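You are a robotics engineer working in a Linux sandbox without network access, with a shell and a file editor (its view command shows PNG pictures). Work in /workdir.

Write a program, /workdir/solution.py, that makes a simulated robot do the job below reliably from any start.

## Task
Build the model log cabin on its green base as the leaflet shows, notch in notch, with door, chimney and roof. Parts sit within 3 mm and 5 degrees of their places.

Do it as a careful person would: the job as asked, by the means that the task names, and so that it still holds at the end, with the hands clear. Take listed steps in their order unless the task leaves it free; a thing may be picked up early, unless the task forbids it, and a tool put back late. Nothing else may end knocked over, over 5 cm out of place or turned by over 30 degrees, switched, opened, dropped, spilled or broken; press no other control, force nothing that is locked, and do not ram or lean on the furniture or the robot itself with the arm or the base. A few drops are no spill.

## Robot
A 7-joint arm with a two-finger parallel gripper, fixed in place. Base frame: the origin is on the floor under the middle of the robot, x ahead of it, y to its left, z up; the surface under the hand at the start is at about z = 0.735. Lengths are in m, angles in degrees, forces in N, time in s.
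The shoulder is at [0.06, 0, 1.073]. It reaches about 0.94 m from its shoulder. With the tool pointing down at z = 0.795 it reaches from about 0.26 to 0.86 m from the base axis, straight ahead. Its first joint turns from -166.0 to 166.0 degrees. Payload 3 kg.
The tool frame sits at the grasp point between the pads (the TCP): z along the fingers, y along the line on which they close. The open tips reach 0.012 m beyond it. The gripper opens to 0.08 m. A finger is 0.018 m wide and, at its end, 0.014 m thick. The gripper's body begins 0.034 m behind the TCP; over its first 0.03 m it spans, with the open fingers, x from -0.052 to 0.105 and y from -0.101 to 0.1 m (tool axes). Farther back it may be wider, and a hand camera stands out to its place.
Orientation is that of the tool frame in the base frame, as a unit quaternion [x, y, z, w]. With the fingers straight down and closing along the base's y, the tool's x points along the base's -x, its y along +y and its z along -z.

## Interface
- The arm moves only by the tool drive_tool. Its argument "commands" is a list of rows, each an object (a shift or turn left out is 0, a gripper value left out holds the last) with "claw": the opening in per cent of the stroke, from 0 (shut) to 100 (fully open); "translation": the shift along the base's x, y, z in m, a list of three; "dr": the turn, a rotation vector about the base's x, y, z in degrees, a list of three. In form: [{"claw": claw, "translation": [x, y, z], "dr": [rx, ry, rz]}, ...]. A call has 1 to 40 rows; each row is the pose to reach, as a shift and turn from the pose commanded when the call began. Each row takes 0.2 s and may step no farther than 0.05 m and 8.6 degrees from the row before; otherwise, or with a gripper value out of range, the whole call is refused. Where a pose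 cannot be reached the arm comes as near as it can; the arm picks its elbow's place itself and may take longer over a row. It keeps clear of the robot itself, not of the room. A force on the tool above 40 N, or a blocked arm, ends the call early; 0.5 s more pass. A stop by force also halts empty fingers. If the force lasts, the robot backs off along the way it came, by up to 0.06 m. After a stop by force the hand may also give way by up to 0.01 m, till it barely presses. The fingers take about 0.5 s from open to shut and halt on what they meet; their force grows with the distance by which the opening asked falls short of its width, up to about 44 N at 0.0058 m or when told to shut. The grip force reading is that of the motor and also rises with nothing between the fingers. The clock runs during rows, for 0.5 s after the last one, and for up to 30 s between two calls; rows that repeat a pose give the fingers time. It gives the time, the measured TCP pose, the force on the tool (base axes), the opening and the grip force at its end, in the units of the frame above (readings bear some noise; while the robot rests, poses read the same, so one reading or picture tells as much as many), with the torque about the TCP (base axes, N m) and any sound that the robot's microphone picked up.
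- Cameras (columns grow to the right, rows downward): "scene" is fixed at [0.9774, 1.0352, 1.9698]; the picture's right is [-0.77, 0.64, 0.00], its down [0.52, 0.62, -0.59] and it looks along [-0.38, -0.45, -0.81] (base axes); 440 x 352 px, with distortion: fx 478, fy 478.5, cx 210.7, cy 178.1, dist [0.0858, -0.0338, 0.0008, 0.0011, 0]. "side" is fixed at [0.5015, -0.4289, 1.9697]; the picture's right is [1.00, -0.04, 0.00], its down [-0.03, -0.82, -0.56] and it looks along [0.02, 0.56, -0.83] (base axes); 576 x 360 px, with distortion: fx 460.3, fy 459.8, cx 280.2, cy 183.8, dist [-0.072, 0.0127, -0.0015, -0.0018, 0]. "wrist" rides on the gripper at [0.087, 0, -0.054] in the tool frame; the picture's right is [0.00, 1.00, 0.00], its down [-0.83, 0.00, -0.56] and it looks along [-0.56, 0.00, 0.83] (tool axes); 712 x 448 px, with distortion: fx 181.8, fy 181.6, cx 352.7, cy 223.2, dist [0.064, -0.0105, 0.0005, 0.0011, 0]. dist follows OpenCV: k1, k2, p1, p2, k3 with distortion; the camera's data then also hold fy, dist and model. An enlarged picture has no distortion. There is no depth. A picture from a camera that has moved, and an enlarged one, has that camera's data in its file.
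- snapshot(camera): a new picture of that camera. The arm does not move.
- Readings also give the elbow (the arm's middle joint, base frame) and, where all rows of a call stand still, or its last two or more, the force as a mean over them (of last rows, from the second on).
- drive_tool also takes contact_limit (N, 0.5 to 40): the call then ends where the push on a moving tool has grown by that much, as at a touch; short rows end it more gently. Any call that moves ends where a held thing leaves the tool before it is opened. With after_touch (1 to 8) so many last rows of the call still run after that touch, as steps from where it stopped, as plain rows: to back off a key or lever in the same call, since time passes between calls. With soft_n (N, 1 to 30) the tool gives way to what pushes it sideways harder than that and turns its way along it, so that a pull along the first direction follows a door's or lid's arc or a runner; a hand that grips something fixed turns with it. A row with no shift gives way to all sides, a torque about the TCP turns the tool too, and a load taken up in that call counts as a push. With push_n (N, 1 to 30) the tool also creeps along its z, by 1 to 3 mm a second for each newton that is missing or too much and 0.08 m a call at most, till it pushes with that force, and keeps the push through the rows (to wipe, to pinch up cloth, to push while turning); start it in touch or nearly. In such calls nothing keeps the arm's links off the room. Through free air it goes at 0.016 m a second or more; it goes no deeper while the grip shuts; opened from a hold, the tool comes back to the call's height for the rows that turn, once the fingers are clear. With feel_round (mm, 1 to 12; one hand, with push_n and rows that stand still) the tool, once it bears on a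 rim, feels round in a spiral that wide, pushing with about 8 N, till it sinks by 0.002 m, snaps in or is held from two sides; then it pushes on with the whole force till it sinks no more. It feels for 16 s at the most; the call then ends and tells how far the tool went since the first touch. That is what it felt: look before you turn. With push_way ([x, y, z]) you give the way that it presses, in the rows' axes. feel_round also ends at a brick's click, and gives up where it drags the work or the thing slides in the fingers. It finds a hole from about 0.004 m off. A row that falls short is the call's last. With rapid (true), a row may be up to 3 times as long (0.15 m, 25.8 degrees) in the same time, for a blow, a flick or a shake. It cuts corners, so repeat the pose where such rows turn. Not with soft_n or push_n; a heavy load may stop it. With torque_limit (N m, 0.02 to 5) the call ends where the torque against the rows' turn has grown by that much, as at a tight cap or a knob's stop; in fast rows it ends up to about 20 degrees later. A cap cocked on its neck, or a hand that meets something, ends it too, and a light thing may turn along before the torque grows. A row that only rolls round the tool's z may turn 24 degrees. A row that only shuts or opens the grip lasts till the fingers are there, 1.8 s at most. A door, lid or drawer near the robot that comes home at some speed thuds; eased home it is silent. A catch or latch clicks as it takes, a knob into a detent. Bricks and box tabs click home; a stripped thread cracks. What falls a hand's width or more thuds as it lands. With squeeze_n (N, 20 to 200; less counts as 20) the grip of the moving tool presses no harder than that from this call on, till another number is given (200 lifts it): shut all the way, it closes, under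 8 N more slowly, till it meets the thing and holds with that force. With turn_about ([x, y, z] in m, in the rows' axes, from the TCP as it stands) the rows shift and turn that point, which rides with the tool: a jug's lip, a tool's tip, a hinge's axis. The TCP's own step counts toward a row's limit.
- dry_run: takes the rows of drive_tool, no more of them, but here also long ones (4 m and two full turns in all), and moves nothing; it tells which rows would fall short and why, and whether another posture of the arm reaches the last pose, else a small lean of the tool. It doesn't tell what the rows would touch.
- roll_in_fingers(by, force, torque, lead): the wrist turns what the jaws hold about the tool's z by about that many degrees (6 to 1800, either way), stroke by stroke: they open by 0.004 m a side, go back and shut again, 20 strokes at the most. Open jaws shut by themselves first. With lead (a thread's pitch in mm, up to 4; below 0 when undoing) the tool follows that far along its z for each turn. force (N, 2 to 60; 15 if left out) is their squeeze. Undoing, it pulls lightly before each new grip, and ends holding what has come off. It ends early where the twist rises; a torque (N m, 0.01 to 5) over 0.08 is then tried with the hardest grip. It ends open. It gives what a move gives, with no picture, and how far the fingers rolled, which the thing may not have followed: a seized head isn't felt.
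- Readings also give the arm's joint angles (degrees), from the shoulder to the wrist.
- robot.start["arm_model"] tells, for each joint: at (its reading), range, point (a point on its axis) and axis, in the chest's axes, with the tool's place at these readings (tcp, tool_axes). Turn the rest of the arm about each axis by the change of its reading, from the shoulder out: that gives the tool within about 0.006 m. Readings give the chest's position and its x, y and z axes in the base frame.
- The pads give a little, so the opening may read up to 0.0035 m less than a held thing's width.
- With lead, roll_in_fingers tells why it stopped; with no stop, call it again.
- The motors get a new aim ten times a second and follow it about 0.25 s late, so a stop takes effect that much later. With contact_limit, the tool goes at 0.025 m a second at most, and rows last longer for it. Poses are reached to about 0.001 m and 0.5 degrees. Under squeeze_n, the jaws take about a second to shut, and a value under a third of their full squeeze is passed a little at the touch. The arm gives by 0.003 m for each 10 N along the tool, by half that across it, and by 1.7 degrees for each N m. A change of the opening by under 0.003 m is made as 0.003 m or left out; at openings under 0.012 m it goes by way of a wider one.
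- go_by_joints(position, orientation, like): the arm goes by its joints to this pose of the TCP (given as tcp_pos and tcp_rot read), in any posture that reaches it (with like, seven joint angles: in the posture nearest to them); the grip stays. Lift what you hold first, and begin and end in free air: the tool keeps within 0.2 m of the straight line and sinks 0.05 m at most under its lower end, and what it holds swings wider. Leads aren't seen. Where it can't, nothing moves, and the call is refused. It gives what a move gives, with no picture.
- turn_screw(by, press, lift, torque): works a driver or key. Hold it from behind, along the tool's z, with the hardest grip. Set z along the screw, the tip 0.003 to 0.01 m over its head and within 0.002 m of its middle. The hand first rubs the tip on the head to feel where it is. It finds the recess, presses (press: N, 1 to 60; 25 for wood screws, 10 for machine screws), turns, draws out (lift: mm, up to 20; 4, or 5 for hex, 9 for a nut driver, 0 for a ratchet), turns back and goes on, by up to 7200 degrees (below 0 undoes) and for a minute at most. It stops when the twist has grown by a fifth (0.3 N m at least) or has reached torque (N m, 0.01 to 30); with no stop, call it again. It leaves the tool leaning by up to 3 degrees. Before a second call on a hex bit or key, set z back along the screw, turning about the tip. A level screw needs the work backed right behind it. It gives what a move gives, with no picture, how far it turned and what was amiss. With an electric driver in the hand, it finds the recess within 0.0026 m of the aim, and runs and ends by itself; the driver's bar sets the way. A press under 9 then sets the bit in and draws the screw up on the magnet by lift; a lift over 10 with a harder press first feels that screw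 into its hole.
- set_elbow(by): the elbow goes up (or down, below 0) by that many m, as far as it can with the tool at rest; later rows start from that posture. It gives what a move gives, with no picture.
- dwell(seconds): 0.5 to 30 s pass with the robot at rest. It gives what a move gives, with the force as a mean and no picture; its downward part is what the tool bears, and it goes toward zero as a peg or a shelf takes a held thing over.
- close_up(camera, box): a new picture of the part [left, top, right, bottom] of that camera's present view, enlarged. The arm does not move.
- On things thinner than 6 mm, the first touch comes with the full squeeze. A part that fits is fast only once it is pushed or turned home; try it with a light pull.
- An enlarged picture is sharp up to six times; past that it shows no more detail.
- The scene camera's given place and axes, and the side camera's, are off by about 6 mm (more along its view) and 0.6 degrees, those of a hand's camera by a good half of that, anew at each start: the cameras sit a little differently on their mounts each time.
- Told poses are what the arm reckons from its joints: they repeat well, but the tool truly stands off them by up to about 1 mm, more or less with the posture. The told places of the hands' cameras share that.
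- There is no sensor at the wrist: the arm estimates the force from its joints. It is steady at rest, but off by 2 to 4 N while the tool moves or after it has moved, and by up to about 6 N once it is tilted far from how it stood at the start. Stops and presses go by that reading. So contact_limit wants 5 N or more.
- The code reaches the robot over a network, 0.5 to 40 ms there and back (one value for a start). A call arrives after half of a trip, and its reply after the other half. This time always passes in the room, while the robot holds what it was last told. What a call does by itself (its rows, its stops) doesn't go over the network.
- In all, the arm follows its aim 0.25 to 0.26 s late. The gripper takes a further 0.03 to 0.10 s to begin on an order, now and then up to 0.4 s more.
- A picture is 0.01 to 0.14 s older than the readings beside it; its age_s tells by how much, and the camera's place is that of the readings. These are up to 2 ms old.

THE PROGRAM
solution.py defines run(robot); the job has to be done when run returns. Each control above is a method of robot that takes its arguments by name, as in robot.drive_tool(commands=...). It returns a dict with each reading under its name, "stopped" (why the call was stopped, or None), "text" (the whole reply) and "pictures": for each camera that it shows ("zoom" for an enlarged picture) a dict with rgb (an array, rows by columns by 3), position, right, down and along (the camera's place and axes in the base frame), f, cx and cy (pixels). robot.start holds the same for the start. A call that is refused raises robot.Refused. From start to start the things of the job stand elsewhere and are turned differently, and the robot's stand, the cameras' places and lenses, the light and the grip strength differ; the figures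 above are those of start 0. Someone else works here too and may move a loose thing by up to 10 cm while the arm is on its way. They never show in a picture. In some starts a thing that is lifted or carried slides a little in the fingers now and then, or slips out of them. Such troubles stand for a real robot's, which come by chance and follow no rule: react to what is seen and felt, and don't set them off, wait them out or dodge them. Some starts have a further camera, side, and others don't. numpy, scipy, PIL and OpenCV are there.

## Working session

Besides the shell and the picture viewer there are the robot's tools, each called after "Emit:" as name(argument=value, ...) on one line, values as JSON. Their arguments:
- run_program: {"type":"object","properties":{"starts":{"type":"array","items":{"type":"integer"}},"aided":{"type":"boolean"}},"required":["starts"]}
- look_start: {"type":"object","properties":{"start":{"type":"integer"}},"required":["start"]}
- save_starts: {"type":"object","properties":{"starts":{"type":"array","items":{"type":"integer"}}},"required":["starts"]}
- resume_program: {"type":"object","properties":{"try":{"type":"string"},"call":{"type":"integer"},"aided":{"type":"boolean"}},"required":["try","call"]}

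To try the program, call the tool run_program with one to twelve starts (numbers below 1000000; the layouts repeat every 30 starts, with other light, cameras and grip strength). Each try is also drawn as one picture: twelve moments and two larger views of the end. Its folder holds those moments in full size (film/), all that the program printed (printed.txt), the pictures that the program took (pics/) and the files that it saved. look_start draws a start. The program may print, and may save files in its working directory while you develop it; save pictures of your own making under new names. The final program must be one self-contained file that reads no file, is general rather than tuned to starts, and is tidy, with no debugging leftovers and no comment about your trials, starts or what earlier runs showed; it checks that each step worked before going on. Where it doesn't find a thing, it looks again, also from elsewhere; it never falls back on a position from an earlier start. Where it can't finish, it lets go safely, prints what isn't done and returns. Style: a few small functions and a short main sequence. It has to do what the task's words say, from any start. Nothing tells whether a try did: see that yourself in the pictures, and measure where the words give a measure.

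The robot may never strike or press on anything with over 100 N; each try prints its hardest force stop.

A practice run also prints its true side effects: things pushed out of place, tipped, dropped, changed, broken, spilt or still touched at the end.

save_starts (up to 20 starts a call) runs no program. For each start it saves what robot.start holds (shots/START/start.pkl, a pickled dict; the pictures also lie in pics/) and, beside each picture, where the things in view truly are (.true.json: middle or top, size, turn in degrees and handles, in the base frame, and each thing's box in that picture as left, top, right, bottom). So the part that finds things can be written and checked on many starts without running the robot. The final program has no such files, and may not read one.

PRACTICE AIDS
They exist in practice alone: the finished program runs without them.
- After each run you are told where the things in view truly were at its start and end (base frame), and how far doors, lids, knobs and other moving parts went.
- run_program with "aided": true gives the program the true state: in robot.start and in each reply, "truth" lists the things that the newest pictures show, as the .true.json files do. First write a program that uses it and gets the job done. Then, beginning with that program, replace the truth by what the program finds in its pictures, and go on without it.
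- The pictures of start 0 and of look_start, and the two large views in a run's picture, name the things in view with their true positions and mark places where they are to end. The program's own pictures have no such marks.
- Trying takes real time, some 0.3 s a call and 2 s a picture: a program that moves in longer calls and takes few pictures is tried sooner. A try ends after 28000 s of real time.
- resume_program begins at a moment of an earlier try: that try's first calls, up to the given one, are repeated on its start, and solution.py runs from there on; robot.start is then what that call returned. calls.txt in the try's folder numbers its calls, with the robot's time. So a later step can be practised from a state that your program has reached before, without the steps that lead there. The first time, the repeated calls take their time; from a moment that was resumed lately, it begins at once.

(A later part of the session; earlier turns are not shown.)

```bash
cd /workdir && cat src/a_geom.py src/b_kit.py
```

```text
"""Builds the model log cabin.

Every thing is known as a solid model. The hand camera finds the models by their edges and colours. Each part
is then gripped in a way that is free of collisions at both ends, measured in the hand over its place,
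lowered by feel, let go and checked.
"""
import collections
import contextlib
import functools
import itertools

import cv2
import numpy as np
from scipy.spatial import ConvexHull, cKDTree
from scipy.spatial.transform import Rotation

MM = 0.001
inv = np.linalg.inv
norm = np.linalg.norm


# ---------------------------------------------------------------- Poses and solids

def pose(at=(0, 0, 0), x=0.0, y=0.0, z=0.0):
    """A 4x4 pose: turned about x, then y, then z (degrees), and put at a point."""
    T = np.eye(4)
    T[:3, :3] = Rotation.from_euler("xyz", [x, y, z], degrees=True).as_matrix()
    T[:3, 3] = at
    return T


def shift(x=0.0, y=0.0, z=0.0):
    """A shift in mm, as a pose."""
    T = np.eye(4)
    T[:3, 3] = x * MM, y * MM, z * MM
    return T


def nudge(step):
    """The pose of a shift and a rotation vector (radians)."""
    T = np.eye(4)
    T[:3, :3] = cv2.Rodrigues(np.asarray(step[3:6], float))[0]
    T[:3, 3] = step[:3]
    return T


def turn(A, B):
    """The rotation vector (degrees, base axes) that leads from one pose to another."""
    return Rotation.from_matrix(B[:3, :3] @ A[:3, :3].T).as_rotvec(degrees=True)


def near(A, B, distance, angle):
    """Whether two poses agree within so many mm and degrees."""
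    return norm((A - B)[:3, 3]) < distance * MM and norm(turn(A, B)) < angle


def apply(T, points):
    return points @ T[:3, :3].T + T[:3, 3]


def unit(v):
    return v / np.maximum(norm(v, axis=-1, keepdims=True), 1e-12)


def block(x, y, z):
    """The corners of a box given by its spans in mm."""
    return np.array(list(itertools.product(x, y, z))) * MM


def bevelled(x, y, z, width, height):
    """A box whose edges at the second z are bevelled."""
    narrow = [np.add(span, (width, -width)) for span in (x, y)]
    return np.vstack([block(x, y, (z[0], z[1] - height * np.sign(z[1] - z[0]))), block(*narrow, z[1:])])


def slab(outline, thickness):
    """An outline of (x, z) in mm, drawn out along y."""
    return np.array([(x, y, z) for x, z in outline for y in (-thickness / 2, thickness / 2)]) * MM


def rod(x, radius, z):
    """A round piece along x, cut flat to the span z."""
    lo, hi = np.arcsin(np.clip(np.array(z) / radius, -1, 1))
    angles = np.linspace(lo, hi, 1 + round((hi - lo) / np.pi * 12))
    return np.array([(end, side * radius * np.cos(a), radius * np.sin(a))
                     for end in x for side in (-1, 1) for a in angles]) * MM


def notched(half, radius, notch, width, cut, rest=(-99, 99)):
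    """A log along x with notches at +-notch, where only the span of z named by cut is left."""
    ends = [-half, -notch - width / 2, -notch + width / 2, notch - width / 2, notch + width / 2, half]
    return [rod(ends[i:i + 2], radius, cut if i % 2 else rest) for i in range(5)]


def moved(T, solids):
    return [apply(T, corners) for corners in solids]


def mirrored(*solids):
    """The solids and their copies half a turn about z."""
    return [*solids, *moved(pose(z=180), solids)]


class Shape:
    """A union of convex solids, given as lists of corner points under the names of their paints."""

    def __init__(self, **paints):
        self.paints, self.planes, samples, names = paints, [], [], []
        for name, solids in paints.items():
            hulls = [ConvexHull(corners) for corners in solids]
            planes = [np.unique(h.equations.round(7), axis=0) for h in hulls]
            samples.append(self.bare(np.vstack([self.edge_samples(h) for h in hulls]), planes))
            names += [name] * len(samples[-1])
            self.planes += planes
        self.point, self.tangent, self.n1, self.n2 = np.vstack(samples).transpose(1, 0, 2)
        self.paint = np.array([list(PAINTS).index(name) for name in names])
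        self.sharp = np.sum(self.n1 * self.n2, axis=1) < 0.9
        self.inner = self.point - 3 * MM * unit(self.n1 + self.n2)
        self.corners = np.vstack([corners for solids in paints.values() for corners in solids])
        self.low, self.high = self.corners.min(0), self.corners.max(0)
        self.middle, self.radius = (self.low + self.high) / 2, norm(self.high - self.low) / 2

    @staticmethod
    def edge_samples(hull):
        """Rows of (point, tangent, the two faces' normals) along the edges of a hull."""
        rows = []
        for i, (triangle, neighbours) in enumerate(zip(hull.simplices, hull.neighbors)):
            for k, j in enumerate(neighbours):
                n1, n2 = hull.equations[[i, j], :3]
                a, b = hull.points[np.delete(triangle, k)]
                if i < j and n1 @ n2 < 0.9999:
                    count = int(norm(b - a) / (2.5 * MM)) + 1
                    along = a + (b - a) * (np.arange(count)[:, None] + 0.5) / count
                    rows.append(np.stack(np.broadcast_arrays(along, unit(b - a), n1, n2), axis=1))
        return np.vstack(rows)

    def bare(self, edges, planes):
        """The samples that are still edges, outer or inner ones, when the solids are joined."""
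        point, _, n1, n2 = edges.transpose(1, 0, 2)
        out, side = 0.2 * MM * unit(n1 + n2), 0.2 * MM * unit(n1 - n2)
        first, second, both = (self.distance(point + probe, planes) > 0
                               for probe in (0.35 * out + side, 0.35 * out - side, 2 * out))
        edges[~first, 2] *= -1
        edges[~second, 3] *= -1
        return edges[first & second | (first ^ second) & ~both]

    def distance(self, points, planes=None):
        """About how far points (in the shape's frame) lie outside it; below 0 inside."""
        return np.min([(points @ p[:, :3].T + p[:, 3]).max(-1) for p in planes or self.planes], axis=0)

    def hides(self, points, eye):
        """Which points (in the shape's frame) it hides from the eye."""
        hidden = np.zeros(len(points), bool)
        for p in self.planes:
            outside = points @ p[:, :3].T + p[:, 3] + 0.15 * MM
            slope = (eye - points) @ p[:, :3].T + 1e-12
            cut = -outside / slope
            hidden |= np.where(slope < 0, cut, 0).max(1).clip(0) < np.where(slope > 0, cut, 1).min(1).clip(None, 1)
        return hidden

    def outline(self, eye):
        """Indices of the edge samples that show from the eye (in the shape's frame)."""
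        facing1, facing2 = (np.sum(n * (eye - self.point), axis=1) > 0 for n in (self.n1, self.n2))
        index = np.flatnonzero((facing1 ^ facing2) | (facing1 & self.sharp))
        return index[~self.hides(self.point[index], eye)]


def touches(a, A, b, B, margin):
    """Whether shape a at pose A comes within the margin of shape b at pose B."""
    if norm(apply(A, a.middle) - apply(B, b.middle)) > a.radius + b.radius + margin:
        return False
    for one, other, T in ((a, b, inv(B) @ A), (b, a, inv(A) @ B)):
        points = apply(T, one.point)
        points = points[np.all((points > other.low - margin) & (points < other.high + margin), axis=1)]
        if len(points) and other.distance(points).min() < margin:
            return True
    return False


def resting(shape, T):
    """The shape turned as by T, with its middle over the origin and its lowest point at z = 0."""
    return pose(-np.r_[apply(T, shape.middle)[:2], apply(T, shape.corners)[:, 2].min()]) @ T


# How well a Lab colour suits each paint: 0 or less not at all, 1 or more fully.
PAINTS = {
    "log": lambda L, a, b: np.minimum((a - 4) / 10, (b - 0.6 * a) / 6),
    "red": lambda L, a, b: np.minimum((a - 10) / 10, (1.3 * a - b) / 6),
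    "green": lambda L, a, b: (-a - 3) / 6,
    "pale": lambda L, a, b: (b - 2) / 8,
    "grey": lambda L, a, b: (24 - np.hypot(a, b)) / 10,
    "paper": lambda L, a, b: (28 - np.hypot(a, b)) / 8,
    "any": lambda L, a, b: np.ones_like(a),
}


# ---------------------------------------------------------------- The kit (mm)

def socket(x, y, height):
    """A rim with a lead-in round an opening of the given half sizes."""
    def wall(inner, length):
        outline = [(0, 0), (4.3, 0), (4.3, height), (1.5, height), (0, height - 1.5)]
        return slab([(inner + u, z) for u, z in outline], 2 * length + 8.6)
    return mirrored(wall(x, y), apply(pose(z=90), wall(y, x)))


@functools.cache
def fingers(gap):
    """The fingers in the tool's frame, opened by that many mm."""
    g = gap / 2
    return Shape(any=mirrored(
        block((-9, 9), (g, g + 14), (-5.6, 12)), block((-10.5, 10.5), (g + 13, g + 26), (-34, -22)),
        np.vstack([block((-9, 9), (g + 8, g + 15), [-5.6]), block((-10.5, 10.5), (g + 17, g + 26), [-22])])))


PALM = Shape(any=[np.vstack([block((-19, 19), (-101, 101), [-33]), block((-24, 24), (-106, 106), [-43]),
                             block((-34, 34), (-106, 106), (-75, -107))]),
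                  block((-56, -29), (-17, 17), (-87, -42)), block((-48, 48), (-48, 48), (-170, -105))])
CAMERA = Shape(any=[block((70, 118), (-20, 20), (-90, -45)), block((30, 80), (-10, 10), (-107, -68))])
BASE = Shape(
    green=[bevelled((-105.3, 132.4), (-92, 92), (-18, 0), 1.6, 3.5)],
    log=mirrored(*moved(shift(x=60) @ pose(z=90), notched(75, 12, 45, 25.3, (0, 6), (0, 99)))),
    grey=moved(shift(y=-67.1), socket(20.5, 4.5, 10)) + moved(shift(x=107.2), socket(15.5, 18.5, 12)))
MAT = Shape(grey=[block((-438, 438), (-148, 148), (0, 9)), *moved(shift(-392.5, 101.5, 9), socket(20.5, 4.5, 10))])
TABLE_TOP = Shape(any=[block((-605, 605), (-200, 500), (-9, 200))])
LEAFLET = Shape(paper=moved(shift(z=9) @ pose(x=-30), [block((-210, 210), (0, 1), (0, 297))]))
EASEL = Shape(any=moved(pose(z=90), [slab([(-10, 0), (147, 272), (155, 272), (200, 0)], 430)]))
LONG = Shape(log=notched(90, 12, 60, 25.4, (-6, 6)))
SHORT = Shape(log=notched(75, 12, 45, 25.4, (-6, 6)))
RIDGE = Shape(log=notched(85, 7.9, 60, 15.3, (-4.1, 4.1)))
GABLE = Shape(
    log=notched(83, 11.8, 45, 25.4, (-6, 99)),
    pale=mirrored(slab([(8.6, 5), (75.3, 5), (75.3, 14.3), (8.6, 51.2)], 14.5),
                  slab([(75.3, 5), (83, 5), (83, 19.7), (77.8, 19.7), (75.3, 14.3)], 14.5),
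                  block((0, 8.6), (-7.25, 7.25), (5, 43.3))),
    any=[block((-9, 9), (-7.5, 7.5), (18.3, 36.6))])
PANEL = Shape(
    green=[block((-82.5, 82.5), (-35, 35), (0, 4.8))],
    log=[bevelled((-70, 70), (-6, 6), (4.8, 17.8), 2, 2)],
    any=mirrored(bevelled((41, 51), (-20, 20), (0, -6.2), 2.5, 3)))
DOOR = Shape(red=[block((-20, 20), (-4, 4), (0, 58))], any=[block((-10.3, 10.3), (-4.3, 4.3), (35.8, 50.2))])
CHIMNEY = Shape(grey=[block((-15, 15), (-18, 18), (0, 121.6)), block((-17, 17), (-20, 20), (121.6, 129))],
                any=[block((-9, 9), (-12, 12), (128, 129.2))])

NAMES = {LONG: "long log", SHORT: "short log", RIDGE: "ridge pole", GABLE: "gable", PANEL: "roof panel",
         DOOR: "door", CHIMNEY: "chimney"}
LOGS = LONG, SHORT, RIDGE
UPRIGHT, CROSSWISE = np.eye(4), pose(z=90)
SURFACE, HIGH = 0.735, 0.37
TABLE = -27
COURSE = 12.3
HOVER, LIFT = 60, 40

# The leaflet's steps: each part with its seat, measured from the middle of the cabin on top of the base.
STEPS = [
    *[(LONG, shift(y=45 * side, z=course * COURSE)) if course % 2 else
      (SHORT, shift(x=60 * side, z=course * COURSE) @ CROSSWISE) for course in range(1, 6) for side in (1, -1)],
    (CHIMNEY, shift(x=107.2)), (DOOR, shift(y=-67.1)),
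    *[(GABLE, shift(x=60 * side, z=6 * COURSE) @ CROSSWISE) for side in (1, -1)],
    (RIDGE, shift(z=6 * COURSE + 47.4)),
    *[(PANEL, pose(z=side) @ shift(y=-44.2, z=6 * COURSE + 31.5) @ pose(x=28.95)) for side in (180, 0)]]


@functools.cache
def cabin(steps):
    """The base with the parts of these steps, as one shape."""
    paints = collections.defaultdict(list)
    for shape, seat in [(BASE, UPRIGHT), *[STEPS[step] for step in steps]]:
        for name, solids in shape.paints.items():
            paints[name] += moved(seat, solids)
    return Shape(**paints)


def log_pinches(width, *offsets):
    return [(shift(x=x * side) @ pose(x=roll), width, x / 65)
            for x in offsets for side in (1, -1)[:1 + bool(x)] for roll in range(0, 180, 5)]


def end_pinches(x):
    """Pinches of a log's end piece, with one finger in the notch."""
    return [(pose(x=roll) @ shift(x=x * side, z=11.7) @ CROSSWISE, 17.3, 3) for side in (1, -1) for roll in (0, 180)]


# Where each part can be pinched: the middle between the pads, with y as the line of closing, the width
# and how unsure the hold is.
PINCHES = {
    LONG: log_pinches(23, 0, 18, 36.6, 46, 75, 83) + end_pinches(81.35),
    SHORT: log_pinches(23, 0, 20, 31, 68) + end_pinches(66.35),
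    RIDGE: log_pinches(15, 0, 20, 38, 50, 79),
    GABLE: [(shift(x=x, z=31 - abs(x) / 6), 14.5, abs(x) / 65) for x in (0, 20, -20, 36, -36, 46, -46)]
    + [(shift(x * side, y, top / 2 - 5.9) @ pose(x=90), top + 11.8, 1 + x / 130 + abs(y) / 6)
       for x, top in ((8.6, 51.2), (78, 19.7)) for side in (1, -1) for y in (0, 3, -3)],
    PANEL: [(shift(x=x, z=15), 12, abs(x) / 65) for x in (0, 25, -25, 50, -50)],
    DOOR: [(shift(y=y, z=48) @ CROSSWISE, 40, abs(y) / 65) for y in (0, 4, -4, 9.5, -9.5)]
    + [(shift(x=x, z=48), 8, 1) for x in (10, -10)],
    CHIMNEY: [(shift(z=z) @ way, width, (105 - z) / 65)
              for z in (105, 65) for way, width in ((UPRIGHT, 36), (CROSSWISE, 30))]}

# How far the tool may lean from upright to take or set a part, in degrees.
LEANS = {shape: 42 if shape in LOGS else 62 for shape in NAMES} | {GABLE: 92}

# The ways in which parts can rest on the table, the best to set them down in first.
RESTS = {shape: [UPRIGHT] for shape in NAMES} | {
    DOOR: [UPRIGHT, pose(x=90), pose(y=90)], CHIMNEY: [UPRIGHT, pose(x=90), pose(y=90)],
    GABLE: [pose(y=90), pose(x=96), UPRIGHT]}
```

```bash
cd /workdir && cat src/c_view.py src/d_kin.py
```

```text
# ---------------------------------------------------------------- Seeing

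def edge_tensor(lab):
    """For each pixel the squared colour gradient, as a vector of twice its angle."""
    gx, gy = (cv2.Scharr(lab, cv2.CV_32F, dx, 1 - dx) / 32 for dx in (1, 0))
    return np.dstack([(gx * gx - gy * gy).sum(2), 2 * (gx * gy).sum(2)])


def paint_fits(lab):
    return np.clip([suits(*np.moveaxis(lab, -1, 0)) for suits in PAINTS.values()], 0, 1)


def sample(image, pixels):
    pixels = pixels.astype(np.float32)
    return cv2.remap(image, pixels[..., 0], pixels[..., 1], cv2.INTER_CUBIC, borderMode=cv2.BORDER_REPLICATE)


def camera_pose(picture):
    T = np.eye(4)
    T[:3] = np.column_stack([picture[key] for key in ("right", "down", "along", "position")])
    return T


class View:
    """An enlarged (so undistorted) picture, with its camera's pose and the things that hide others in it."""

    def __init__(self, picture, mount=np.eye(4), screens=()):
        self.f, self.centre = picture["f"], np.array([picture["cx"], picture["cy"]])
        self.T, self.screens = camera_pose(picture) @ mount, list(screens)
        self.lab = cv2.cvtColor(cv2.GaussianBlur(np.float32(picture["rgb"]) / 255, (0, 0), 0.9), cv2.COLOR_RGB2Lab)
        self.tensor = edge_tensor(self.lab)

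    def project(self, points):
        """Pixels and depths of points."""
        local = (points - self.T[:3, 3]) @ self.T[:3, :3]
        depth = np.maximum(local[..., 2:], 1e-3)
        return self.centre + self.f * local[..., :2] / depth, depth[..., 0]

    def holds(self, points):
        pixels = self.project(points)[0]
        return np.all((pixels > 3) & (pixels < np.array(self.lab.shape[1::-1]) - 4), axis=-1)

    def grain(self, T):
        """The size of a pixel at a pose."""
        return self.project(T[:3, 3])[1] / self.f

    def visible(self, shape, T, others=()):
        """Indices of the shape's edge samples that this view would show if it stood at T."""
        index = shape.outline(apply(inv(T), self.T[:3, 3]))
        index = index[self.holds(apply(T, shape.point[index]))]
        for screen, at in [*self.screens, *others]:
            back = inv(at)
            index = index[~screen.hides(apply(back @ T, shape.point[index]), apply(back, self.T[:3, 3]))]
        return index

    def unexplained(self, things):
        """An image that is 0 along the edges which these things show, and 1 elsewhere."""
        image = np.ones(self.lab.shape[:2], np.float32)
        for shape, T in things:
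            index = self.visible(shape, T, things)
            dashes = shape.point[index, None] + 1.3 * MM * shape.tangent[index, None] * np.array([[-1], [1]])
            cv2.polylines(image, np.int32(self.project(apply(T, dashes))[0]), False, 0, int(3 * MM / self.grain(T)) + 1)
        return image

    def edges_near(self, points, tangents, reach):
        """Searches across model edges. Gives each one's direction of search in space, and the
        offsets (m) and strengths (0 to 1) of the picture's edges that run alike."""
        pixels, depth = self.project(points)
        along = unit(self.project(points + MM * tangents)[0] - pixels)
        normal = np.column_stack([-along[:, 1], along[:, 0]])
        count = int(min(reach * self.f / np.median(depth), 80)) + 4
        steps = np.arange(-count, count + 1)
        found = sample(self.tensor, pixels[:, None] + steps[:, None] * normal[:, None])
        nx, ny = normal.T[..., None]
        energy = found[..., 0] * (nx * nx - ny * ny) + found[..., 1] * 2 * nx * ny
        profile = np.sqrt(np.maximum(3 * energy - 2 * norm(found, axis=2), 0))
        before, peak, after = profile[:, :-2], profile[:, 1:-1], profile[:, 2:]
        strength = np.where((peak > before) & (peak >= after), peak ** 2 / (peak ** 2 + 1.5 ** 2), 0)
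        offset = steps[1:-1] + np.clip((after - before) / np.maximum(2 * (2 * peak - before - after), 1e-6), -1, 1)
        best = np.argsort(-strength, axis=1)[:, :6]
        slant = -np.sum(normal * (pixels - self.centre), axis=1) / self.f
        across = np.column_stack([normal, slant]) @ self.T[:3, :3].T
        size = norm(across, axis=1, keepdims=True)
        offset = np.take_along_axis(offset, best, 1) * depth[:, None] / self.f / size
        return across / size, offset, np.take_along_axis(strength, best, 1)

    def support(self, shape, T, index):
        """How well the picture bears out each of these edge samples, from 0 to 1."""
        blur = max(0.35 * MM, self.grain(T))
        _, offset, strength = self.edges_near(apply(T, shape.point[index]), shape.tangent[index] @ T[:3, :3].T, 3 * blur)
        return np.max(strength * np.exp(-0.5 * (offset / blur) ** 2), axis=1)


def levers(T, points, directions):
    """How far points go along their directions for a small step of the frame T."""
    directions = directions @ T[:3, :3]
    return np.hstack([directions, np.cross(apply(inv(T), points), directions)])


def best_step(rows, blur, slack, so_far):
    """The step that lays edge samples on the picture edges near them. rows: (levers, offsets, strengths)
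    for each view. slack: how freely each of the step's values may go beyond the steps so far."""
    jacobian, offset, strength = (np.vstack(column) for column in zip(*rows))
    hold, step = np.diag((2 * blur / np.array(slack)) ** 2), np.zeros(len(slack))
    for _ in range(8):
        miss = offset - (jacobian @ step)[:, None]
        weight = strength * np.exp(-0.5 * (miss / blur) ** 2)
        weight /= weight.sum(1, keepdims=True) + 0.15
        step += np.linalg.solve((jacobian.T * weight.sum(1)) @ jacobian + hold,
                                jacobian.T @ (weight * miss).sum(1) - hold @ (so_far + step))
    return step


def blurs(doubt, grain):
    """Ever finer tolerances, from the doubt about a pose down to a pixel."""
    return np.geomspace(doubt, grain, 2 + max(0, round(np.log2(doubt / grain))))


# How freely a fit may shift along and turn about the base's axes.
FREE = (0.02, 0.02, 0.02, 0.5, 0.5, 0.5)
LYING = (0.02, 0.02, 0.0005, 0.1, 0.1, 0.5)
STEADY = (0.02, 0.02, 0.002, 1e-4, 1e-4, 0.1)
LEVEL = (0.05, 0.05, 1e-6, 1e-6, 1e-6, 0.5)


def fit(shape, T, views, doubt=4 * MM, others=(), slack=FREE):
    """Moves a shape from about T till its edges lie on those in the pictures."""
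    total, pivot = np.zeros(6), pose(apply(T, shape.middle))
    shown = [(view, index) for view in views if len(index := view.visible(shape, T, others))]
    for blur in blurs(doubt, max(0.25 * MM, np.mean([view.grain(T) for view in views]))) if shown else ():
        rows = []
        for view, index in shown:
            points = apply(T, shape.point[index])
            across, *edges = view.edges_near(points, shape.tangent[index] @ T[:3, :3].T, 2.5 * blur)
            rows.append((levers(pivot, points, across), *edges))
        step = best_step(rows, blur, slack, total)
        T, total = pivot @ nudge(step) @ inv(pivot) @ T, total + step
    return T


def fit_roll(log, T, view, rolls):
    """Turns a log about its axis, by one of the rolls, till the creases in its notches lie on edges in the picture."""
    def merit(roll):
        index = view.visible(log, T @ pose(x=roll))
        index = index[abs(log.tangent[index, 0]) < 0.5]
        if len(index) < 10:
            return 0
        found, crease = view.support(log, T @ pose(x=roll), index), abs(log.tangent[index, 1]) > 0.999
        return found[crease].sum() / (crease.sum() + 10) + found.mean() - min(abs(roll), 20) / 400
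    return T @ pose(x=max(rolls, key=merit))


def balance(tangents):
    """Weights that let the few edges across a thing count about as much as the many along it."""
    weights = np.sum((tangents @ tangents.T) ** 8, axis=1) ** -0.7
    return weights / weights.sum()


def likeness(shape, T, views, others=()):
    """How well the pictures bear out the edges and paints of a shape at T, from 0 to 1."""
    total, count = 0.0, 20
    for view in views:
        index = view.visible(shape, T, others)
        if len(index) > 10:
            edges = balance(shape.tangent[index]) @ view.support(shape, T, index)
            colours = paint_fits(sample(view.lab, view.project(apply(T, shape.inner[index]))[0][None])[0])
            total += len(index) * edges * colours[shape.paint[index], np.arange(len(index))].mean()
            count += len(index)
    return total / count


def search(view, ground, half, wanted, known=()):
    """Slides the outlines of shapes over the picture, rectified to a patch of ground with these half sizes.
    wanted: (shape, its poses at the patch's origin, how many to find). The edges of known things don't count.
    Gives (score, shape, pose) for each find."""
    cell, unexplained = 2.5 * MM, view.unexplained(known)
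    rim = int(max(norm(apply(T, shape.corners)[:, :2], axis=1).max() for shape, poses, _ in wanted for T in poses) / cell) + 2
    nx, ny = (int(h / cell) for h in half)
    xs, ys = (np.arange(-2 * (n + rim), 2 * (n + rim)) * cell / 2 - cell / 4 for n in (nx, ny))

    @functools.cache
    def level(height):
        points = apply(ground, np.dstack([*np.meshgrid(xs, ys), np.full((len(ys), len(xs)), height * MM)]))
        lab, counts = (sample(image, view.project(points)[0]) for image in (view.lab, unexplained))
        tensor = edge_tensor(lab) * (counts[..., None] > 0.5)
        tensor = cv2.GaussianBlur(tensor / (norm(tensor, axis=2, keepdims=True) + 3 ** 2), (0, 0), 1.5)
        inside = view.holds(points)
        return [cv2.resize(m * inside, None, fx=0.5, fy=0.5, interpolation=cv2.INTER_AREA)
                for m in (tensor[..., 0], tensor[..., 1], *paint_fits(lab))]

    def window(point, channel):
        i, j = np.round(point[:2] / cell).astype(int) + rim
        return level(6 * round(point[2] / (6 * MM)))[channel][j:j + 2 * ny, i:i + 2 * nx]

    found = []
    for shape, poses, count in wanted:
        best, which = np.zeros((2, 2 * ny, 2 * nx), np.float32)
        for k, T in enumerate(poses):
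            index, weights = plan_outline(shape, tuple(T[2, :3].round(3)))
            tangents = shape.tangent[index] @ T[:3, :3].T
            angles = 2 * np.arctan2(tangents[:, 1], tangents[:, 0])
            edges, colours = np.zeros((2, *best.shape), np.float32)
            for point, angle, weight in zip(apply(T, shape.point[index]), angles, weights):
                cv2.scaleAdd(window(point, 0), -weight * np.cos(angle), edges, edges)
                cv2.scaleAdd(window(point, 1), -weight * np.sin(angle), edges, edges)
            for point, paint in zip(apply(T, shape.inner[index[::3]]), shape.paint[index[::3]]):
                colours += window(point, 2 + paint)
            score = edges * (colours / len(index[::3])) ** 2
            which[score > best] = k
            np.maximum(best, score, out=best)
        peaks = np.argwhere((best == cv2.dilate(best, np.ones((15, 15)))) & (best > 0.05))
        for j, i in sorted(peaks, key=lambda peak: -best[tuple(peak)])[:count]:
            found.append((best[j, i], shape, ground @ pose(((i - nx) * cell, (j - ny) * cell, 0)) @ poses[int(which[j, i])]))
    return found


@functools.cache
def plan_outline(shape, up):
    """Some sixty edge samples that show when a shape is seen from far above, and their weights."""
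    index = shape.outline(10 * np.array(up) + 0.01)
    index = index[(abs(shape.tangent[index] @ up) < 0.7) & (shape.point[index] @ up < 0.135)]
    index = np.random.default_rng(0).permutation(index)[:90]
    flat = shape.tangent[index] - np.outer(shape.tangent[index] @ up, up)
    return index, balance(unit(flat))


def calibrate(base, views):
    """Finds how the hand camera truly sits on its mount, from views of the base with the hand turned
    different ways. Gives the correction and the base's pose. Both keep the error in the base's height."""
    total, mount = np.zeros(12), np.eye(4)
    for blur in [6 * MM, *blurs(6 * MM, 0.4 * MM)]:
        rows = []
        for view in views:
            index = view.visible(BASE, base)
            points = apply(base, BASE.point[index])
            across, *edges = view.edges_near(points, BASE.tangent[index] @ base[:3, :3].T, 2.5 * blur)
            rows.append((np.hstack([levers(base, points, across), -levers(view.T, points, across)]), *edges))
        step = best_step(rows, blur, (0.05, 0.05, 1e-6, 1e-4, 1e-4, 0.5, 0.005, 0.005, 0.005, 0.02, 0.02, 0.02), total)
        base, mount, total = base @ nudge(step[:6]), mount @ nudge(step[6:]), total + step
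        for view in views:
            view.T = view.T @ nudge(step[6:])
    return mount, base


# ---------------------------------------------------------------- Moving

class Trouble(Exception):
    """A step did not work as planned. The place, if there is one, is worth a look."""

    def __init__(self, text, place=None):
        super().__init__(text)
        self.place = place


class Kinematics:
    """The arm's joints as the robot describes them at the start."""

    def __init__(self, start):
        model = start["arm_model"]
        self.zero, self.limits = np.radians(model["at"]), np.radians(model["range"]) + [0.06, -0.06]
        self.limits[3] = 0.6, self.limits[3, 1] + 0.04
        self.points = np.array(model["point"]) + start["chest position"]
        self.axes = unit(np.array(model["axis"]))
        self.tool = pose(np.array(model["tcp"]) + start["chest position"])
        self.tool[:3, :3] = Rotation.from_matrix(np.transpose(model["tool_axes"])).as_matrix()
        self.shoulder = self.points[0]
        self.span = norm(np.diff(self.points[[1, 3, 4]], axis=0), axis=1).sum() + 0.088

    def forward(self, joints):
        """The tool's pose, and a point on and the direction of each joint's axis."""
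        T, points, axes = np.eye(4), [], []
        for point, axis, angle in zip(self.points, self.axes, joints - self.zero):
            points.append(apply(T, point))
            axes.append(T[:3, :3] @ axis)
            T[:3, :3] = T[:3, :3] @ cv2.Rodrigues(axis * angle)[0]
            T[:3, 3] += points[-1] - apply(T, point)
        return T @ self.tool, np.array(points), np.array(axes)

    def bearings(self, T):
        """About where the first and the last joint stand for tool poses."""
        heading = np.arctan2(T[..., 1, 3] - self.shoulder[1], T[..., 0, 3] - self.shoulder[0])
        lowest = self.limits[6].mean() - np.pi
        return heading, (heading - np.arctan2(-T[..., 0, 1], T[..., 1, 1]) - lowest) % (2 * np.pi) + lowest

    def solve(self, goal, joints=None):
        """Joint angles with the elbow up (or near those given) that put the tool at a pose, or None."""
        if joints is None:
            heading, twist = self.bearings(goal)
            joints = np.array([heading, 0.4, 0, 1.9, 0, 0.8, twist])
        for count in range(30):
            T, points, axes = self.forward(joints)
            miss = np.r_[goal[:3, 3] - T[:3, 3], 0.3 * cv2.Rodrigues(goal[:3, :3] @ T[:3, :3].T)[0][:, 0]]
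            if norm(miss) < 0.3 * MM and count > 3:
                return joints
            J = np.hstack([np.cross(axes, T[:3, 3] - points), 0.3 * axes]).T
            back = J.T @ inv(J @ J.T + 1e-5 * np.eye(6))
            ease = -joints * [0, 0, 0.5, 0, 0.1, 0, 0] * (count < 12)
            step = back @ (miss - J @ ease) + ease
            joints = np.clip(joints + step / max(1, abs(step).max() / 0.4), *self.limits.T)
        return None


class Arm(Kinematics):
    """The robot's controls, with the last readings."""

    def __init__(self, robot):
        super().__init__(robot.start)
        self.robot, self.mount, self.load, self.width = robot, np.eye(4), None, 0
        self.read(robot.start)
        self.lens = robot.start["pictures"]["wrist"]
        self.eye = inv(self.T) @ camera_pose(self.lens)

    def read(self, reply):
        self.T = pose(reply["tcp_pos"])
        self.T[:3, :3] = Rotation.from_quat(reply["tcp_rot"]).as_matrix()
        self.joints, self.gap = np.radians(reply["joint angles"]), reply["finger_gap"] / MM
        return reply["stopped"]

    def call(self, control, **arguments):
        """Runs a control. Gives the reason if it was stopped."""
        try:
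            stopped = self.read(control(**arguments))
        except self.robot.Refused as refusal:
            raise Trouble(f"the robot refused a move: {refusal}") from None
        if self.load and (self.gap < self.width - 5 or "left the tool" in (stopped or "")):
            shape, self.load = self.load[0], None
            raise Trouble(f"the {NAMES[shape]} slipped out of the fingers")
        return stopped

    def drive(self, poses, **options):
        """Goes through poses, one in each row, and rests at the last. Gives the reason if it was stopped."""
        rows = [{"translation": (T - self.T)[:3, 3].tolist(), "dr": turn(self.T, T).tolist()} for T in [*poses, poses[-1]]]
        return self.call(self.robot.drive_tool, commands=rows, **options)

    def reach(self, goal, stride=0.03, **options):
        """Goes straight toward a pose. Gives the reason if it was stopped."""
        way, spin = (goal - self.T)[:3, 3], np.radians(turn(self.T, goal))
        count = int(max(norm(way) / stride, norm(spin) / 0.1)) + 1
        pivot = pose(self.T[:3, 3])
        return self.drive([pivot @ nudge(np.r_[way, spin] * (k + 1) / count) @ inv(pivot) @ self.T for k in range(count)], **options)

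    def move(self, goal, **options):
        """Goes straight to a pose."""
        stopped = self.reach(goal, **options)
        if stopped or not near(self.T, goal, 3, 2):
            raise Trouble(stopped or "the arm fell short")

    def glide(self, joints):
        """Goes slowly along the way that the joints would take, so that a part that drops does not roll far.
        Gives whether it arrived."""
        goal = self.forward(joints)[0]
        count = min(int(max(norm((goal - self.T)[:3, 3]) / 0.011, norm(turn(self.T, goal)) / 4)) + 1, 39)
        if stopped := self.drive([self.forward(q)[0] for q in np.linspace(self.joints, joints, count + 1)[1:]]):
            raise Trouble(stopped)
        return near(self.T, goal, 5, 3)

    def swing(self, joints):
        """Goes by the joints."""
        goal = self.forward(joints)[0]
        stopped = self.call(self.robot.go_by_joints, position=goal[:3, 3].tolist(), like=np.degrees(joints).tolist(),
                            orientation=Rotation.from_matrix(goal[:3, :3]).as_quat().tolist())
        if stopped:
            raise Trouble(stopped)

    def open(self, gap):
        """Drives the fingers to a gap in mm."""
        if abs(gap - self.gap) > 1:
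            self.call(self.robot.drive_tool, commands=[{"claw": min(gap / 0.8, 100)}])

    def grip(self, shape, held, width):
        """Shuts the fingers on a part of that width."""
        self.open(0)
        if abs(self.gap - width) > 3:
            raise Trouble(f"the fingers missed the {NAMES[shape]}")
        self.load, self.width = (shape, held), width

    def release(self, gap):
        self.load = None
        self.open(gap)

    def look(self, points):
        """An enlarged view of the points, from the hand."""
        lens = self.lens
        local = apply(inv(self.T @ self.eye @ self.mount), points)
        flat = np.clip(local[:, :2] / np.maximum(local[:, 2:], 0.01), -1.8, 1.8)
        pixels = flat * lens["f"] * (1 + lens["dist"][0] * np.sum(flat ** 2, axis=1, keepdims=True))
        pixels, size = pixels + (lens["cx"], lens["cy"]), np.array(lens["rgb"].shape[1::-1])
        box = np.r_[np.clip(pixels.min(0) - 12, 0, size - 40), np.clip(pixels.max(0) + 12, 39, size - 1)]
        picture = self.robot.close_up(camera="wrist", box=box.astype(int).tolist())["pictures"]["zoom"]
        return View(picture, self.mount, [(fingers(round(self.gap)), self.T), (PALM, self.T @ shift(z=-2))])
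```

```bash
cd /workdir && cat src/e_site.py src/f_plan.py
```

```text
# ---------------------------------------------------------------- Knowing the table

TOPS = {MAT: 9 * MM, BASE: -TABLE * MM}


def match(shape, guesses, view, others, doubts, slack=FREE):
    """The likeness and pose of the best fit that starts from one of the guesses, with one of the doubts (mm)."""
    fits = [fit(shape, T, [view], doubt * MM, others, slack) for T in guesses for doubt in doubts]
    return max(((likeness(shape, T, [view], others), T) for T in fits), key=lambda found: found[0])


def measure(shape, guesses, view, others):
    """The likeness and pose of a part that a close view should show at one of the guesses. Where it
    matches poorly, the part is sought round about."""
    def refined(score, found):
        if shape in LOGS and score > 0.15:
            found = fit(shape, fit_roll(shape, found, view, range(-90, 90, 5)), [view], MM, others)
            found = fit_roll(shape, found, view, range(-14, 15, 2))
            score = likeness(shape, found, [view], others)
        return score, found

    best = refined(*match(shape, guesses, view, others, (0.6, 1.5, 4)))
    if best[0] < 0.55:
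        spread = np.r_[[5 * MM] * 3, 0.8 if shape in LOGS else 0.15, 0.08, 0.08]
        around = [guesses[0] @ nudge(step) for step in np.random.default_rng(0).normal(0, spread, (60, 6))]
        best = max(best, refined(*match(shape, around, view, others, [3])), key=lambda found: found[0])
    return best[0], min(twins(shape, best[1]), key=lambda T: norm(turn(T, guesses[0])))


def alike(shape, T):
    """Poses that a part seen roughly at T may truly have."""
    if shape in (DOOR, CHIMNEY) and abs(T[2, 2]) < 0.5:
        return [T, T @ pose(2 * shape.middle, x=180)]
    return [T @ pose(x=tilt) for tilt in ((0, -15, 15) if shape is PANEL else (0,))]


def twins(shape, T):
    """The poses in which a part looks just as at T."""
    return [T @ pose(x=x, z=z) for x in (0, 180)[:1 + (shape in LOGS)] for z in (0, 180)]


@functools.cache
def resting_poses(shape):
    return [resting(shape, pose(z=angle) @ rest)
            for rest in RESTS[shape] for angle in range(0, 180 if rest is UPRIGHT else 360, 4)]


@functools.cache
def leaning_poses(shape):
    tilts = [pose(y=pitch) for pitch in (0, 12, 24, 36, 48)] if shape in LOGS else [
        pose(x=x, y=y) for x, y in ((0, 0), (20, 0), (-20, 0), (0, 20), (0, -20))]
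    return [resting(shape, pose(z=angle) @ tilt @ rest) for rest in RESTS[shape] for tilt in tilts for angle in range(0, 360, 6)]


def shadow(shape, T):
    return cv2.convexHull(np.float32(apply(T, shape.corners)[:, :2] / MM))


def overlap(a, b):
    """The share of the smaller of two things that the other covers, seen from above."""
    a, b = shadow(*a), shadow(*b)
    return cv2.intersectConvexConvex(a, b)[0] / min(cv2.contourArea(a), cv2.contourArea(b))


class Site:
    """Where things stand: the base, the mat and the leaflet, the parts built in and the loose ones."""

    def __init__(self, base):
        self.base, self.fixtures, self.built, self.sightings, self.loose = base, [], (), [], []
        self.setbacks, self.origin = 0, None

    @property
    def floor(self):
        return self.table[2, 3]

    @property
    def mat(self):
        return self.fixtures[0][1]

    @property
    def table(self):
        """A frame on the table, under the place that the base has on the mat at first."""
        return self.mat @ shift(-12, 49) if self.fixtures else self.base @ shift(z=TABLE)

    @property
    def to_do(self):
        return [step for step in range(len(STEPS)) if step not in self.built]

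    @property
    def fixed(self):
        return [(BASE, self.base), *self.fixtures, *[(STEPS[step][0], self.base @ STEPS[step][1]) for step in self.built]]

    def things(self, but=None):
        return self.fixed + [part for part in self.loose if part is not but]

    def ground(self, points):
        """The height of the table, the mat or the base's plate under each point."""
        heights = np.full(len(points), self.floor)
        for shape, at in self.fixed[::-1]:
            if shape in TOPS:
                local = apply(inv(at), points)[:, :2]
                heights[np.all((local > shape.low[:2]) & (local < shape.high[:2]), axis=1)] = self.floor + TOPS[shape]
        return heights

    def grounded(self, shape, T, view):
        """Slides a pose along the line of sight till the part rests on the ground."""
        points, ray = apply(T, shape.point), (T - view.T)[:3, 3]
        return pose(ray * np.max(self.ground(points) - points[:, 2]) / ray[2]) @ T

    def plausible(self, shape, T):
        """Whether a part could stand at T: over the table, borne by something, and not sunk in a fixed thing."""
        inner = apply(T, shape.inner[::8])
        borne = (np.min(inner[:, 2] - self.ground(inner)) < 12 * MM
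                 or any(touches(shape, T, *thing, 5 * MM) for thing in self.things()))
        if not borne or TABLE_TOP.distance(apply(inv(self.mat), inner.mean(0))) > 0:
            return False
        sunk = [other.distance(apply(inv(at), inner)) < -MM for other, at in self.fixed if other is not MAT]
        return np.mean(np.any([inner[:, 2] < self.floor - 2 * MM, *sunk], axis=0)) < 0.15

    def forget(self, gone):
        self.sightings = [(score, part) for score, part in self.sightings if not gone(part)]
        self.choose()

    def weed(self):
        """Drops the sightings that are poor or were outdone."""
        self.sightings = [(score, part) for score, part in self.sightings if score > 0.33 and self.holds(part)]
        self.choose()

    def note(self, score, shape, T):
        """Records a sighting and gives the part."""
        self.sightings.append((score, (shape, T)))
        self.choose()
        return self.sightings[-1][1]

    def parts(self, shape):
        """The loose parts of a shape; only those on the base, if there are any."""
        parts = [part for part in self.loose if part[0] is shape]
        return [part for part in parts if self.on_base(part)] or parts

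    def on_base(self, part):
        return overlap(part, (BASE, self.base)) > 0.15

    def fills(self, part, seat):
        """Whether a part sits in a seat."""
        return any(near(part[1], twin, 2.5, 4) for twin in twins(part[0], self.base @ seat))

    def missing(self):
        """The kinds of parts of which too few are known."""
        return set(collections.Counter(STEPS[step][0] for step in self.to_do)
                   - collections.Counter(shape for shape, _ in self.loose))

    def holds(self, part):
        return any(part is other for other in self.loose)

    def choose(self):
        """Takes the best sightings that don't share a place as the loose parts."""
        left, self.loose = [STEPS[step][0] for step in self.to_do], []
        for _, part in sorted(self.sightings, key=lambda sighting: -sighting[0]):
            if part[0] in left and all(overlap(part, other) < 0.35 for other in self.loose):
                left.remove(part[0])
                self.loose.append(part)

    def study(self, view, middle, half):
        """Searches a patch of the table (its frame and half sizes) for the parts that are still needed."""
        def settled(shape, guesses, doubt):
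            return match(shape, [self.grounded(shape, T, view) for T in guesses], view, self.fixtures, [doubt], LYING)

        needed = [STEPS[step][0] for step in self.to_do]
        wanted = [(shape, resting_poses(shape), needed.count(shape) + 9) for shape in NAMES if shape in needed]
        for _, shape, T in search(view, middle @ shift(z=5), np.array(half) * MM, wanted):
            score, T = settled(shape, alike(shape, T), 4)
            if score > 0.15 and self.plausible(shape, T):
                score, T = settled(shape, [settled(shape, alike(shape, T), 3)[1]], 2)
                leaning = 1 if shape in (*LOGS, PANEL) else abs(T[2, :3]).max() ** 6
                self.note(score * leaning * view.holds(apply(T, shape.point)).mean() ** 3, shape, T)

    def rummage(self, view, middle, half):
        """Searches a patch of the table for missing parts that lie on other things or lean against them."""
        def credible(shape, T):
            size = norm(np.ptp(view.project(apply(T, shape.corners))[0], axis=0)) * view.grain(T)
            return size > 1.1 * shape.radius and self.plausible(shape, T)

        top = max([STEPS[step][1][2, 3] / MM for step in self.built], default=0) - TABLE
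        known = [(cabin(self.built), self.base), *self.loose]
        for shape in [shape for shape in NAMES if shape in self.missing()]:
            found = [match(shape, alike(shape, T), view, (), (2, 5)) for height in np.arange(9, top + 25, 20) for _, _, T
                     in search(view, middle @ shift(z=height), np.array(half) * MM, [(shape, leaning_poses(shape), 5)], known)]
            for _, T in sorted([(score, T) for score, T in found if credible(shape, T)], key=lambda best: -best[0])[:4]:
                score, T = measure(shape, [T], view, self.fixed)
                if score > 0.4 and credible(shape, T):
                    self.note(score, shape, T)


# ---------------------------------------------------------------- Planning

# By how many mm the fingers may open wider than a part, the best first.
TAKING, LEAVING = np.array([16, 10, 7]), np.array([20, 10, 5])


def clear(movers, things, floor, margin=1.5 * MM):
    """Whether the moving shapes keep a margin to the things and the table."""
    return (all(apply(T, shape.corners)[:, 2].min() > floor + margin for shape, T in movers)
            and not any(touches(*mover, *thing, margin) for mover in movers for thing in things))


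def hand_at(T, gap):
    return [(fingers(round(gap)), T), (PALM, T), (CAMERA, T)]


def arm_clear(arm, joints, things, floor):
    """Whether the forearm and the wrist, taken as a row of balls, keep off the tall things and the table."""
    tool, points, _ = arm.forward(joints)
    balls = np.vstack([np.linspace(points[3], points[4], 6), (tool @ shift(z=-200))[:3, 3]])
    return balls[:, 2].min() > floor + 0.09 and all(
        shape.distance(apply(inv(T), balls)).min() > 0.08 for shape, T in things if shape in (EASEL, CHIMNEY, GABLE))


@functools.cache
def grips(shape):
    """Every way to hold a part: the tool's poses in the part's frame, the widths held and how awkward each is."""
    rows = [(at @ pose(y=pitch) @ pose(z=side) @ shift(z=-depth), width, risk + depth / 15)
            for at, width, risk in PINCHES[shape] for pitch in range(0, 360, 15) for side in (0, 180) for depth in (4, 8)]
    return [np.array(column) for column in zip(*rows)]


def strain(arm, T, limit):
    """How awkward tool poses are for the arm; infinite where they lean past the limit or are plainly out of its reach."""
    lean = np.degrees(np.arccos(np.clip(-T[..., 2, 2], -1, 1)))
    twist = abs(arm.bearings(T)[1] - arm.limits[6].mean())
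    stretch = norm((T @ shift(z=-207))[..., :3, 3] - arm.shoulder, axis=-1)
    return np.where((lean < limit) & (stretch < arm.span), lean / 40 + (twist / np.pi) ** 4, np.inf)


def handy(joints):
    """Whether the arm has a posture, with the elbow up, from which small moves of the tool need no great turns."""
    if joints is None:
        return False
    elbow, forearm, wrist = abs(np.degrees(joints[[2, 4, 5]]))
    return elbow < 35 and (wrist > 17 or forearm < 25)


def opening(arm, site, T, gaps, others, own=(), margin=1.5 * MM):
    """The first of the gaps with which the hand has room to come to a pose and to leave it, or None."""
    def room(tool, gap, things=(*own, *others)):
        return clear(hand_at(tool, gap), things, site.floor, margin)

    joints, hover = arm.solve(T) if room(T, gaps[-1]) else None, T @ shift(z=-HOVER)
    if (not handy(joints) or not arm_clear(arm, joints, others, site.floor)
            or not all(handy(arm.solve(away, joints)) for away in (hover, shift(z=LIFT) @ T))
            or not all(room(shift(z=rise) @ T, gaps[-1], others) for rise in (10, 25, LIFT))):
        return None
    return next((gap for gap in gaps if all(room(T @ shift(z=-back), gap) for back in range(0, HOVER + 1, 10))), None)


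def release_gap(arm, site, goal):
    """The gap with which the part in the hand can be let go at a pose, or None."""
    tool, gaps = goal @ inv(arm.load[1]), arm.width + LEAVING
    return (opening(arm, site, tool, gaps[:2], site.things(), margin=2.5 * MM)
            or opening(arm, site, tool, gaps[1:], site.things(), margin=0))


Plan = collections.namedtuple("Plan", "cost part tool gap grip width")


def choose_grip(arm, site, part, goals):
    """The easiest way to take a part such that it can be set at one of the goals, or None.
    The more setbacks there have been, the more the choice is left to chance."""
    (shape, T), others = part, site.things(part)
    poses, widths, awkward = grips(shape)
    costs = awkward + strain(arm, T @ poses, LEANS[shape]) + strain(arm, np.array(goals)[:, None] @ poses, LEANS[shape])
    costs += np.random.default_rng(site.setbacks).random(len(poses)) * (site.setbacks // 2) / 2
    taking = functools.cache(lambda k: opening(arm, site, T @ poses[k], widths[k] + TAKING, others, [part]))
    for j, k in zip(*np.unravel_index(np.argsort(costs, axis=None)[:np.isfinite(costs).sum()], costs.shape)):
        if taking(k) and opening(arm, site, goals[j] @ poses[k], widths[k] + LEAVING, others, [(shape, goals[j])]):
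            return Plan(costs[j, k], part, T @ poses[k], taking(k), poses[k], widths[k])
    return None


def free_places(site, shape, rest, count=4):
    """Frames on the mat, well away from the cabin, where a part that rests in this way has most room."""
    mat, outline, places = site.mat, apply(resting(shape, rest), shape.point[::10]), []
    others = cKDTree(np.vstack([apply(T, other.point[::4])[:, :2] for other, T in site.things() if other is not MAT]))
    for way in (UPRIGHT, CROSSWISE):
        room = (MAT.high - abs(apply(way, outline)).max(0))[:2] / MM - 15
        for x, y in itertools.product(*(np.linspace(-r, r, int(r / 5) + 1) for r in room)):
            T = mat @ shift(x, y, 9) @ way
            if abs((inv(site.base) @ T)[0, 3]) > 225 * MM:
                places.append((others.query(apply(T, outline)[:, :2])[0].min(), T))
    chosen = []
    for room, T in sorted(places, key=lambda place: -place[0]):
        if room > 15 * MM and len(chosen) < count and not any(near(T, other, 60, 45) for other in chosen):
            chosen.append(T)
    return [T @ pose(z=half_turn) @ resting(shape, rest) for T in chosen for half_turn in (0, 180)[:1 + (rest is not UPRIGHT)]]


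def seatings(site, shape, seat):
    """Lists of poses in which a part may be let go into its seat, the best first. Where the arm cannot lean
    enough, a panel is set on its upper edge and tips on to the slope, and a log is laid in still rolled."""
    T = site.base @ seat
    if shape is PANEL:
        return [twins(shape, T @ shift(y=36 + tilt / 8) @ pose(x=-tilt) @ shift(y=-35)) for tilt in range(0, 29, 7)]
    rolls = np.array([0, 15, 30, 45, 60] if shape in LOGS else [0])
    rises = shape.high[1] * (np.cos(np.radians(60 - rolls)) - 0.5)
    return [[twin for x in {roll, -roll} for twin in twins(shape, T @ pose((0, 0, rise), x=x))]
            for roll, rise in zip(rolls, rises)]


def destinations(arm, site, shape, seat):
    """Lists of poses to bring a part to, the best first: its seat, else a free place on the mat from which
    it can be seated, else any free place."""
    seats = [] if seat is None else seatings(site, shape, seat)
    yield from seats
    for choosy, rest in itertools.product((True, False) if seats else [False], RESTS[shape]):
        places = [place for place in free_places(site, shape, rest)
                  if not choosy or any(choose_grip(arm, site, (shape, place), goals) for goals in seats[:4])]
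        for roll in range(0, 91 if shape in LOGS else 1, 15) if places else ():
            yield [twin for place in places for x in {roll, -roll} for twin in twins(shape, place @ pose(x=x))]


def choose_part(arm, site, parts, seat):
    """The plan for that one of the like parts which is easiest to bring nearer to the seat, or None."""
    for goals in destinations(arm, site, parts[0][0], seat):
        plans = [plan for part in parts if (plan := choose_grip(arm, site, part, goals))]
        if plans:
            return min(plans, key=lambda plan: plan.cost)
    return None


def choose_goal(arm, site, seat):
    """The best pose to which the part in the hand can be brought."""
    shape, held = arm.load
    for goals in destinations(arm, site, shape, seat):
        costs = strain(arm, np.array(goals) @ inv(held), LEANS[shape] + 20)
        for k in np.argsort(costs)[:np.isfinite(costs).sum()]:
            if release_gap(arm, site, goals[k]):
                return goals[k]
    raise Trouble(f"there is no place for the {NAMES[shape]}")


def hemmed_in(site, part, things):
    """Whether these things leave the hand no room straight over a part's middle."""
    poses, widths, awkward = grips(part[0])
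    tools, widths = part[1] @ poses[awkward < 0.6], widths[awkward < 0.6]
    plain = np.flatnonzero(tools[:, 2, 2] < tools[:, 2, 2].min() + 0.001)
    return not any(clear(hand_at(tools[k], widths[k] + 10), things, site.floor) for k in plain)


def crossing(arm, site, a, b, margin):
    """Whether the arm and its load keep clear of everything while the joints go from a to b."""
    def free(joints):
        T = arm.forward(joints)[0]
        movers = hand_at(T, arm.gap) + ([(arm.load[0], T @ arm.load[1])] if arm.load else [])
        return clear(movers, things, site.floor, margin) and arm_clear(arm, joints, things, site.floor)

    things, span = site.things(), norm((arm.forward(a)[0] - arm.forward(b)[0])[:3, 3]) + 0.12 * abs(a - b).max()
    return all(map(free, np.linspace(a, b, int(span / 0.015) + 2)))


def find_route(arm, site, goal):
    """A free way for the hand and its load: straight up, across by the joints and straight down.
    Gives the pose at the top, the joint angles at the stages of the crossing and the margin that it keeps."""
    def climb(T, joints, height):
        while T[2, 3] < height - MM:
            higher = pose((0, 0, min(0.01, height - T[2, 3]))) @ T
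            if (solved := arm.solve(higher, joints)) is None:
                break
            T, joints = higher, solved
        return T, joints

    def inland(T, height, by):
        outward = (T[:3, 3] - arm.shoulder) * [1, 1, 0]
        return pose(unit(outward) * max(-by, 0.32 - norm(outward)) + (0, 0, max(0, height - T[2, 3]))) @ T

    def stages(a, b):
        span = max(norm((arm.forward(a)[0] - arm.forward(b)[0])[:3, 3]), 0.25 * abs(a - b)[:6].max())
        return np.linspace(a, b, int(span / 0.25) + 2)[1:]

    last = arm.solve(goal)
    detours = sorted(itertools.product((0, 0.02, 0.04, 0.07, 0.11, 0.16, 0.24, 0.33), (0, 0.06, 0.15)), key=sum)
    for margin, (rise, back) in itertools.product((10 * MM, 3 * MM), detours):
        height = min(max(arm.T[2, 3], goal[2, 3]), site.floor + 0.2) + rise
        up, first = climb(arm.T, arm.joints, height)
        between = [arm.solve(inland(T, height, back)) for T in (arm.T, goal) if back]
        if last is not None and all(joints is not None for joints in between):
            legs = list(itertools.pairwise([first, *between, climb(goal, last, height)[1]]))
            if all(crossing(arm, site, *leg, margin) for leg in legs):
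                return up, np.vstack([stages(*leg) for leg in legs]), margin
    raise Trouble("there is no free way")


def follow(arm, site, up, stages, margin):
    """Follows a route. The arm picks its own posture, so each stage is checked from where the joints truly are.
    Gives whether it got through."""
    if not near(arm.T, up, 3, 1):
        arm.move(up)
    for joints in stages:
        if not crossing(arm, site, arm.joints, joints, 0.6 * margin):
            return False
        if not (arm.load and arm.glide(joints)):
            arm.swing(joints)
    return True


def travel(arm, site, goal):
    """Takes the hand to a pose by a free way."""
    if not near(arm.T, goal, 20, 8) and not any(follow(arm, site, *find_route(arm, site, goal)) for _ in range(5)):
        raise Trouble("the arm does not keep to its way")
    if not near(arm.T, goal, 3, 1):
        arm.move(goal)


def overlook(arm, site, point, height, yaw):
    """Brings the hand about that high over a point, with the camera looking toward the yaw."""
    outward = unit((point - arm.shoulder) * [1, 1, 0])
    for aside, back, rise in itertools.product((0, 60, -60), (0, 0.06, -0.06, 0.12, 0.18, 0.25), (0, 0.08, 0.16)):
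        T = pose(point - back * outward + (0, 0, height + rise), y=180, z=yaw + aside)
        if arm.solve(T) is not None and clear(hand_at(T, arm.gap), site.things(), site.floor, 20 * MM):
            return travel(arm, site, T)
    raise Trouble("a place cannot be looked at")
```

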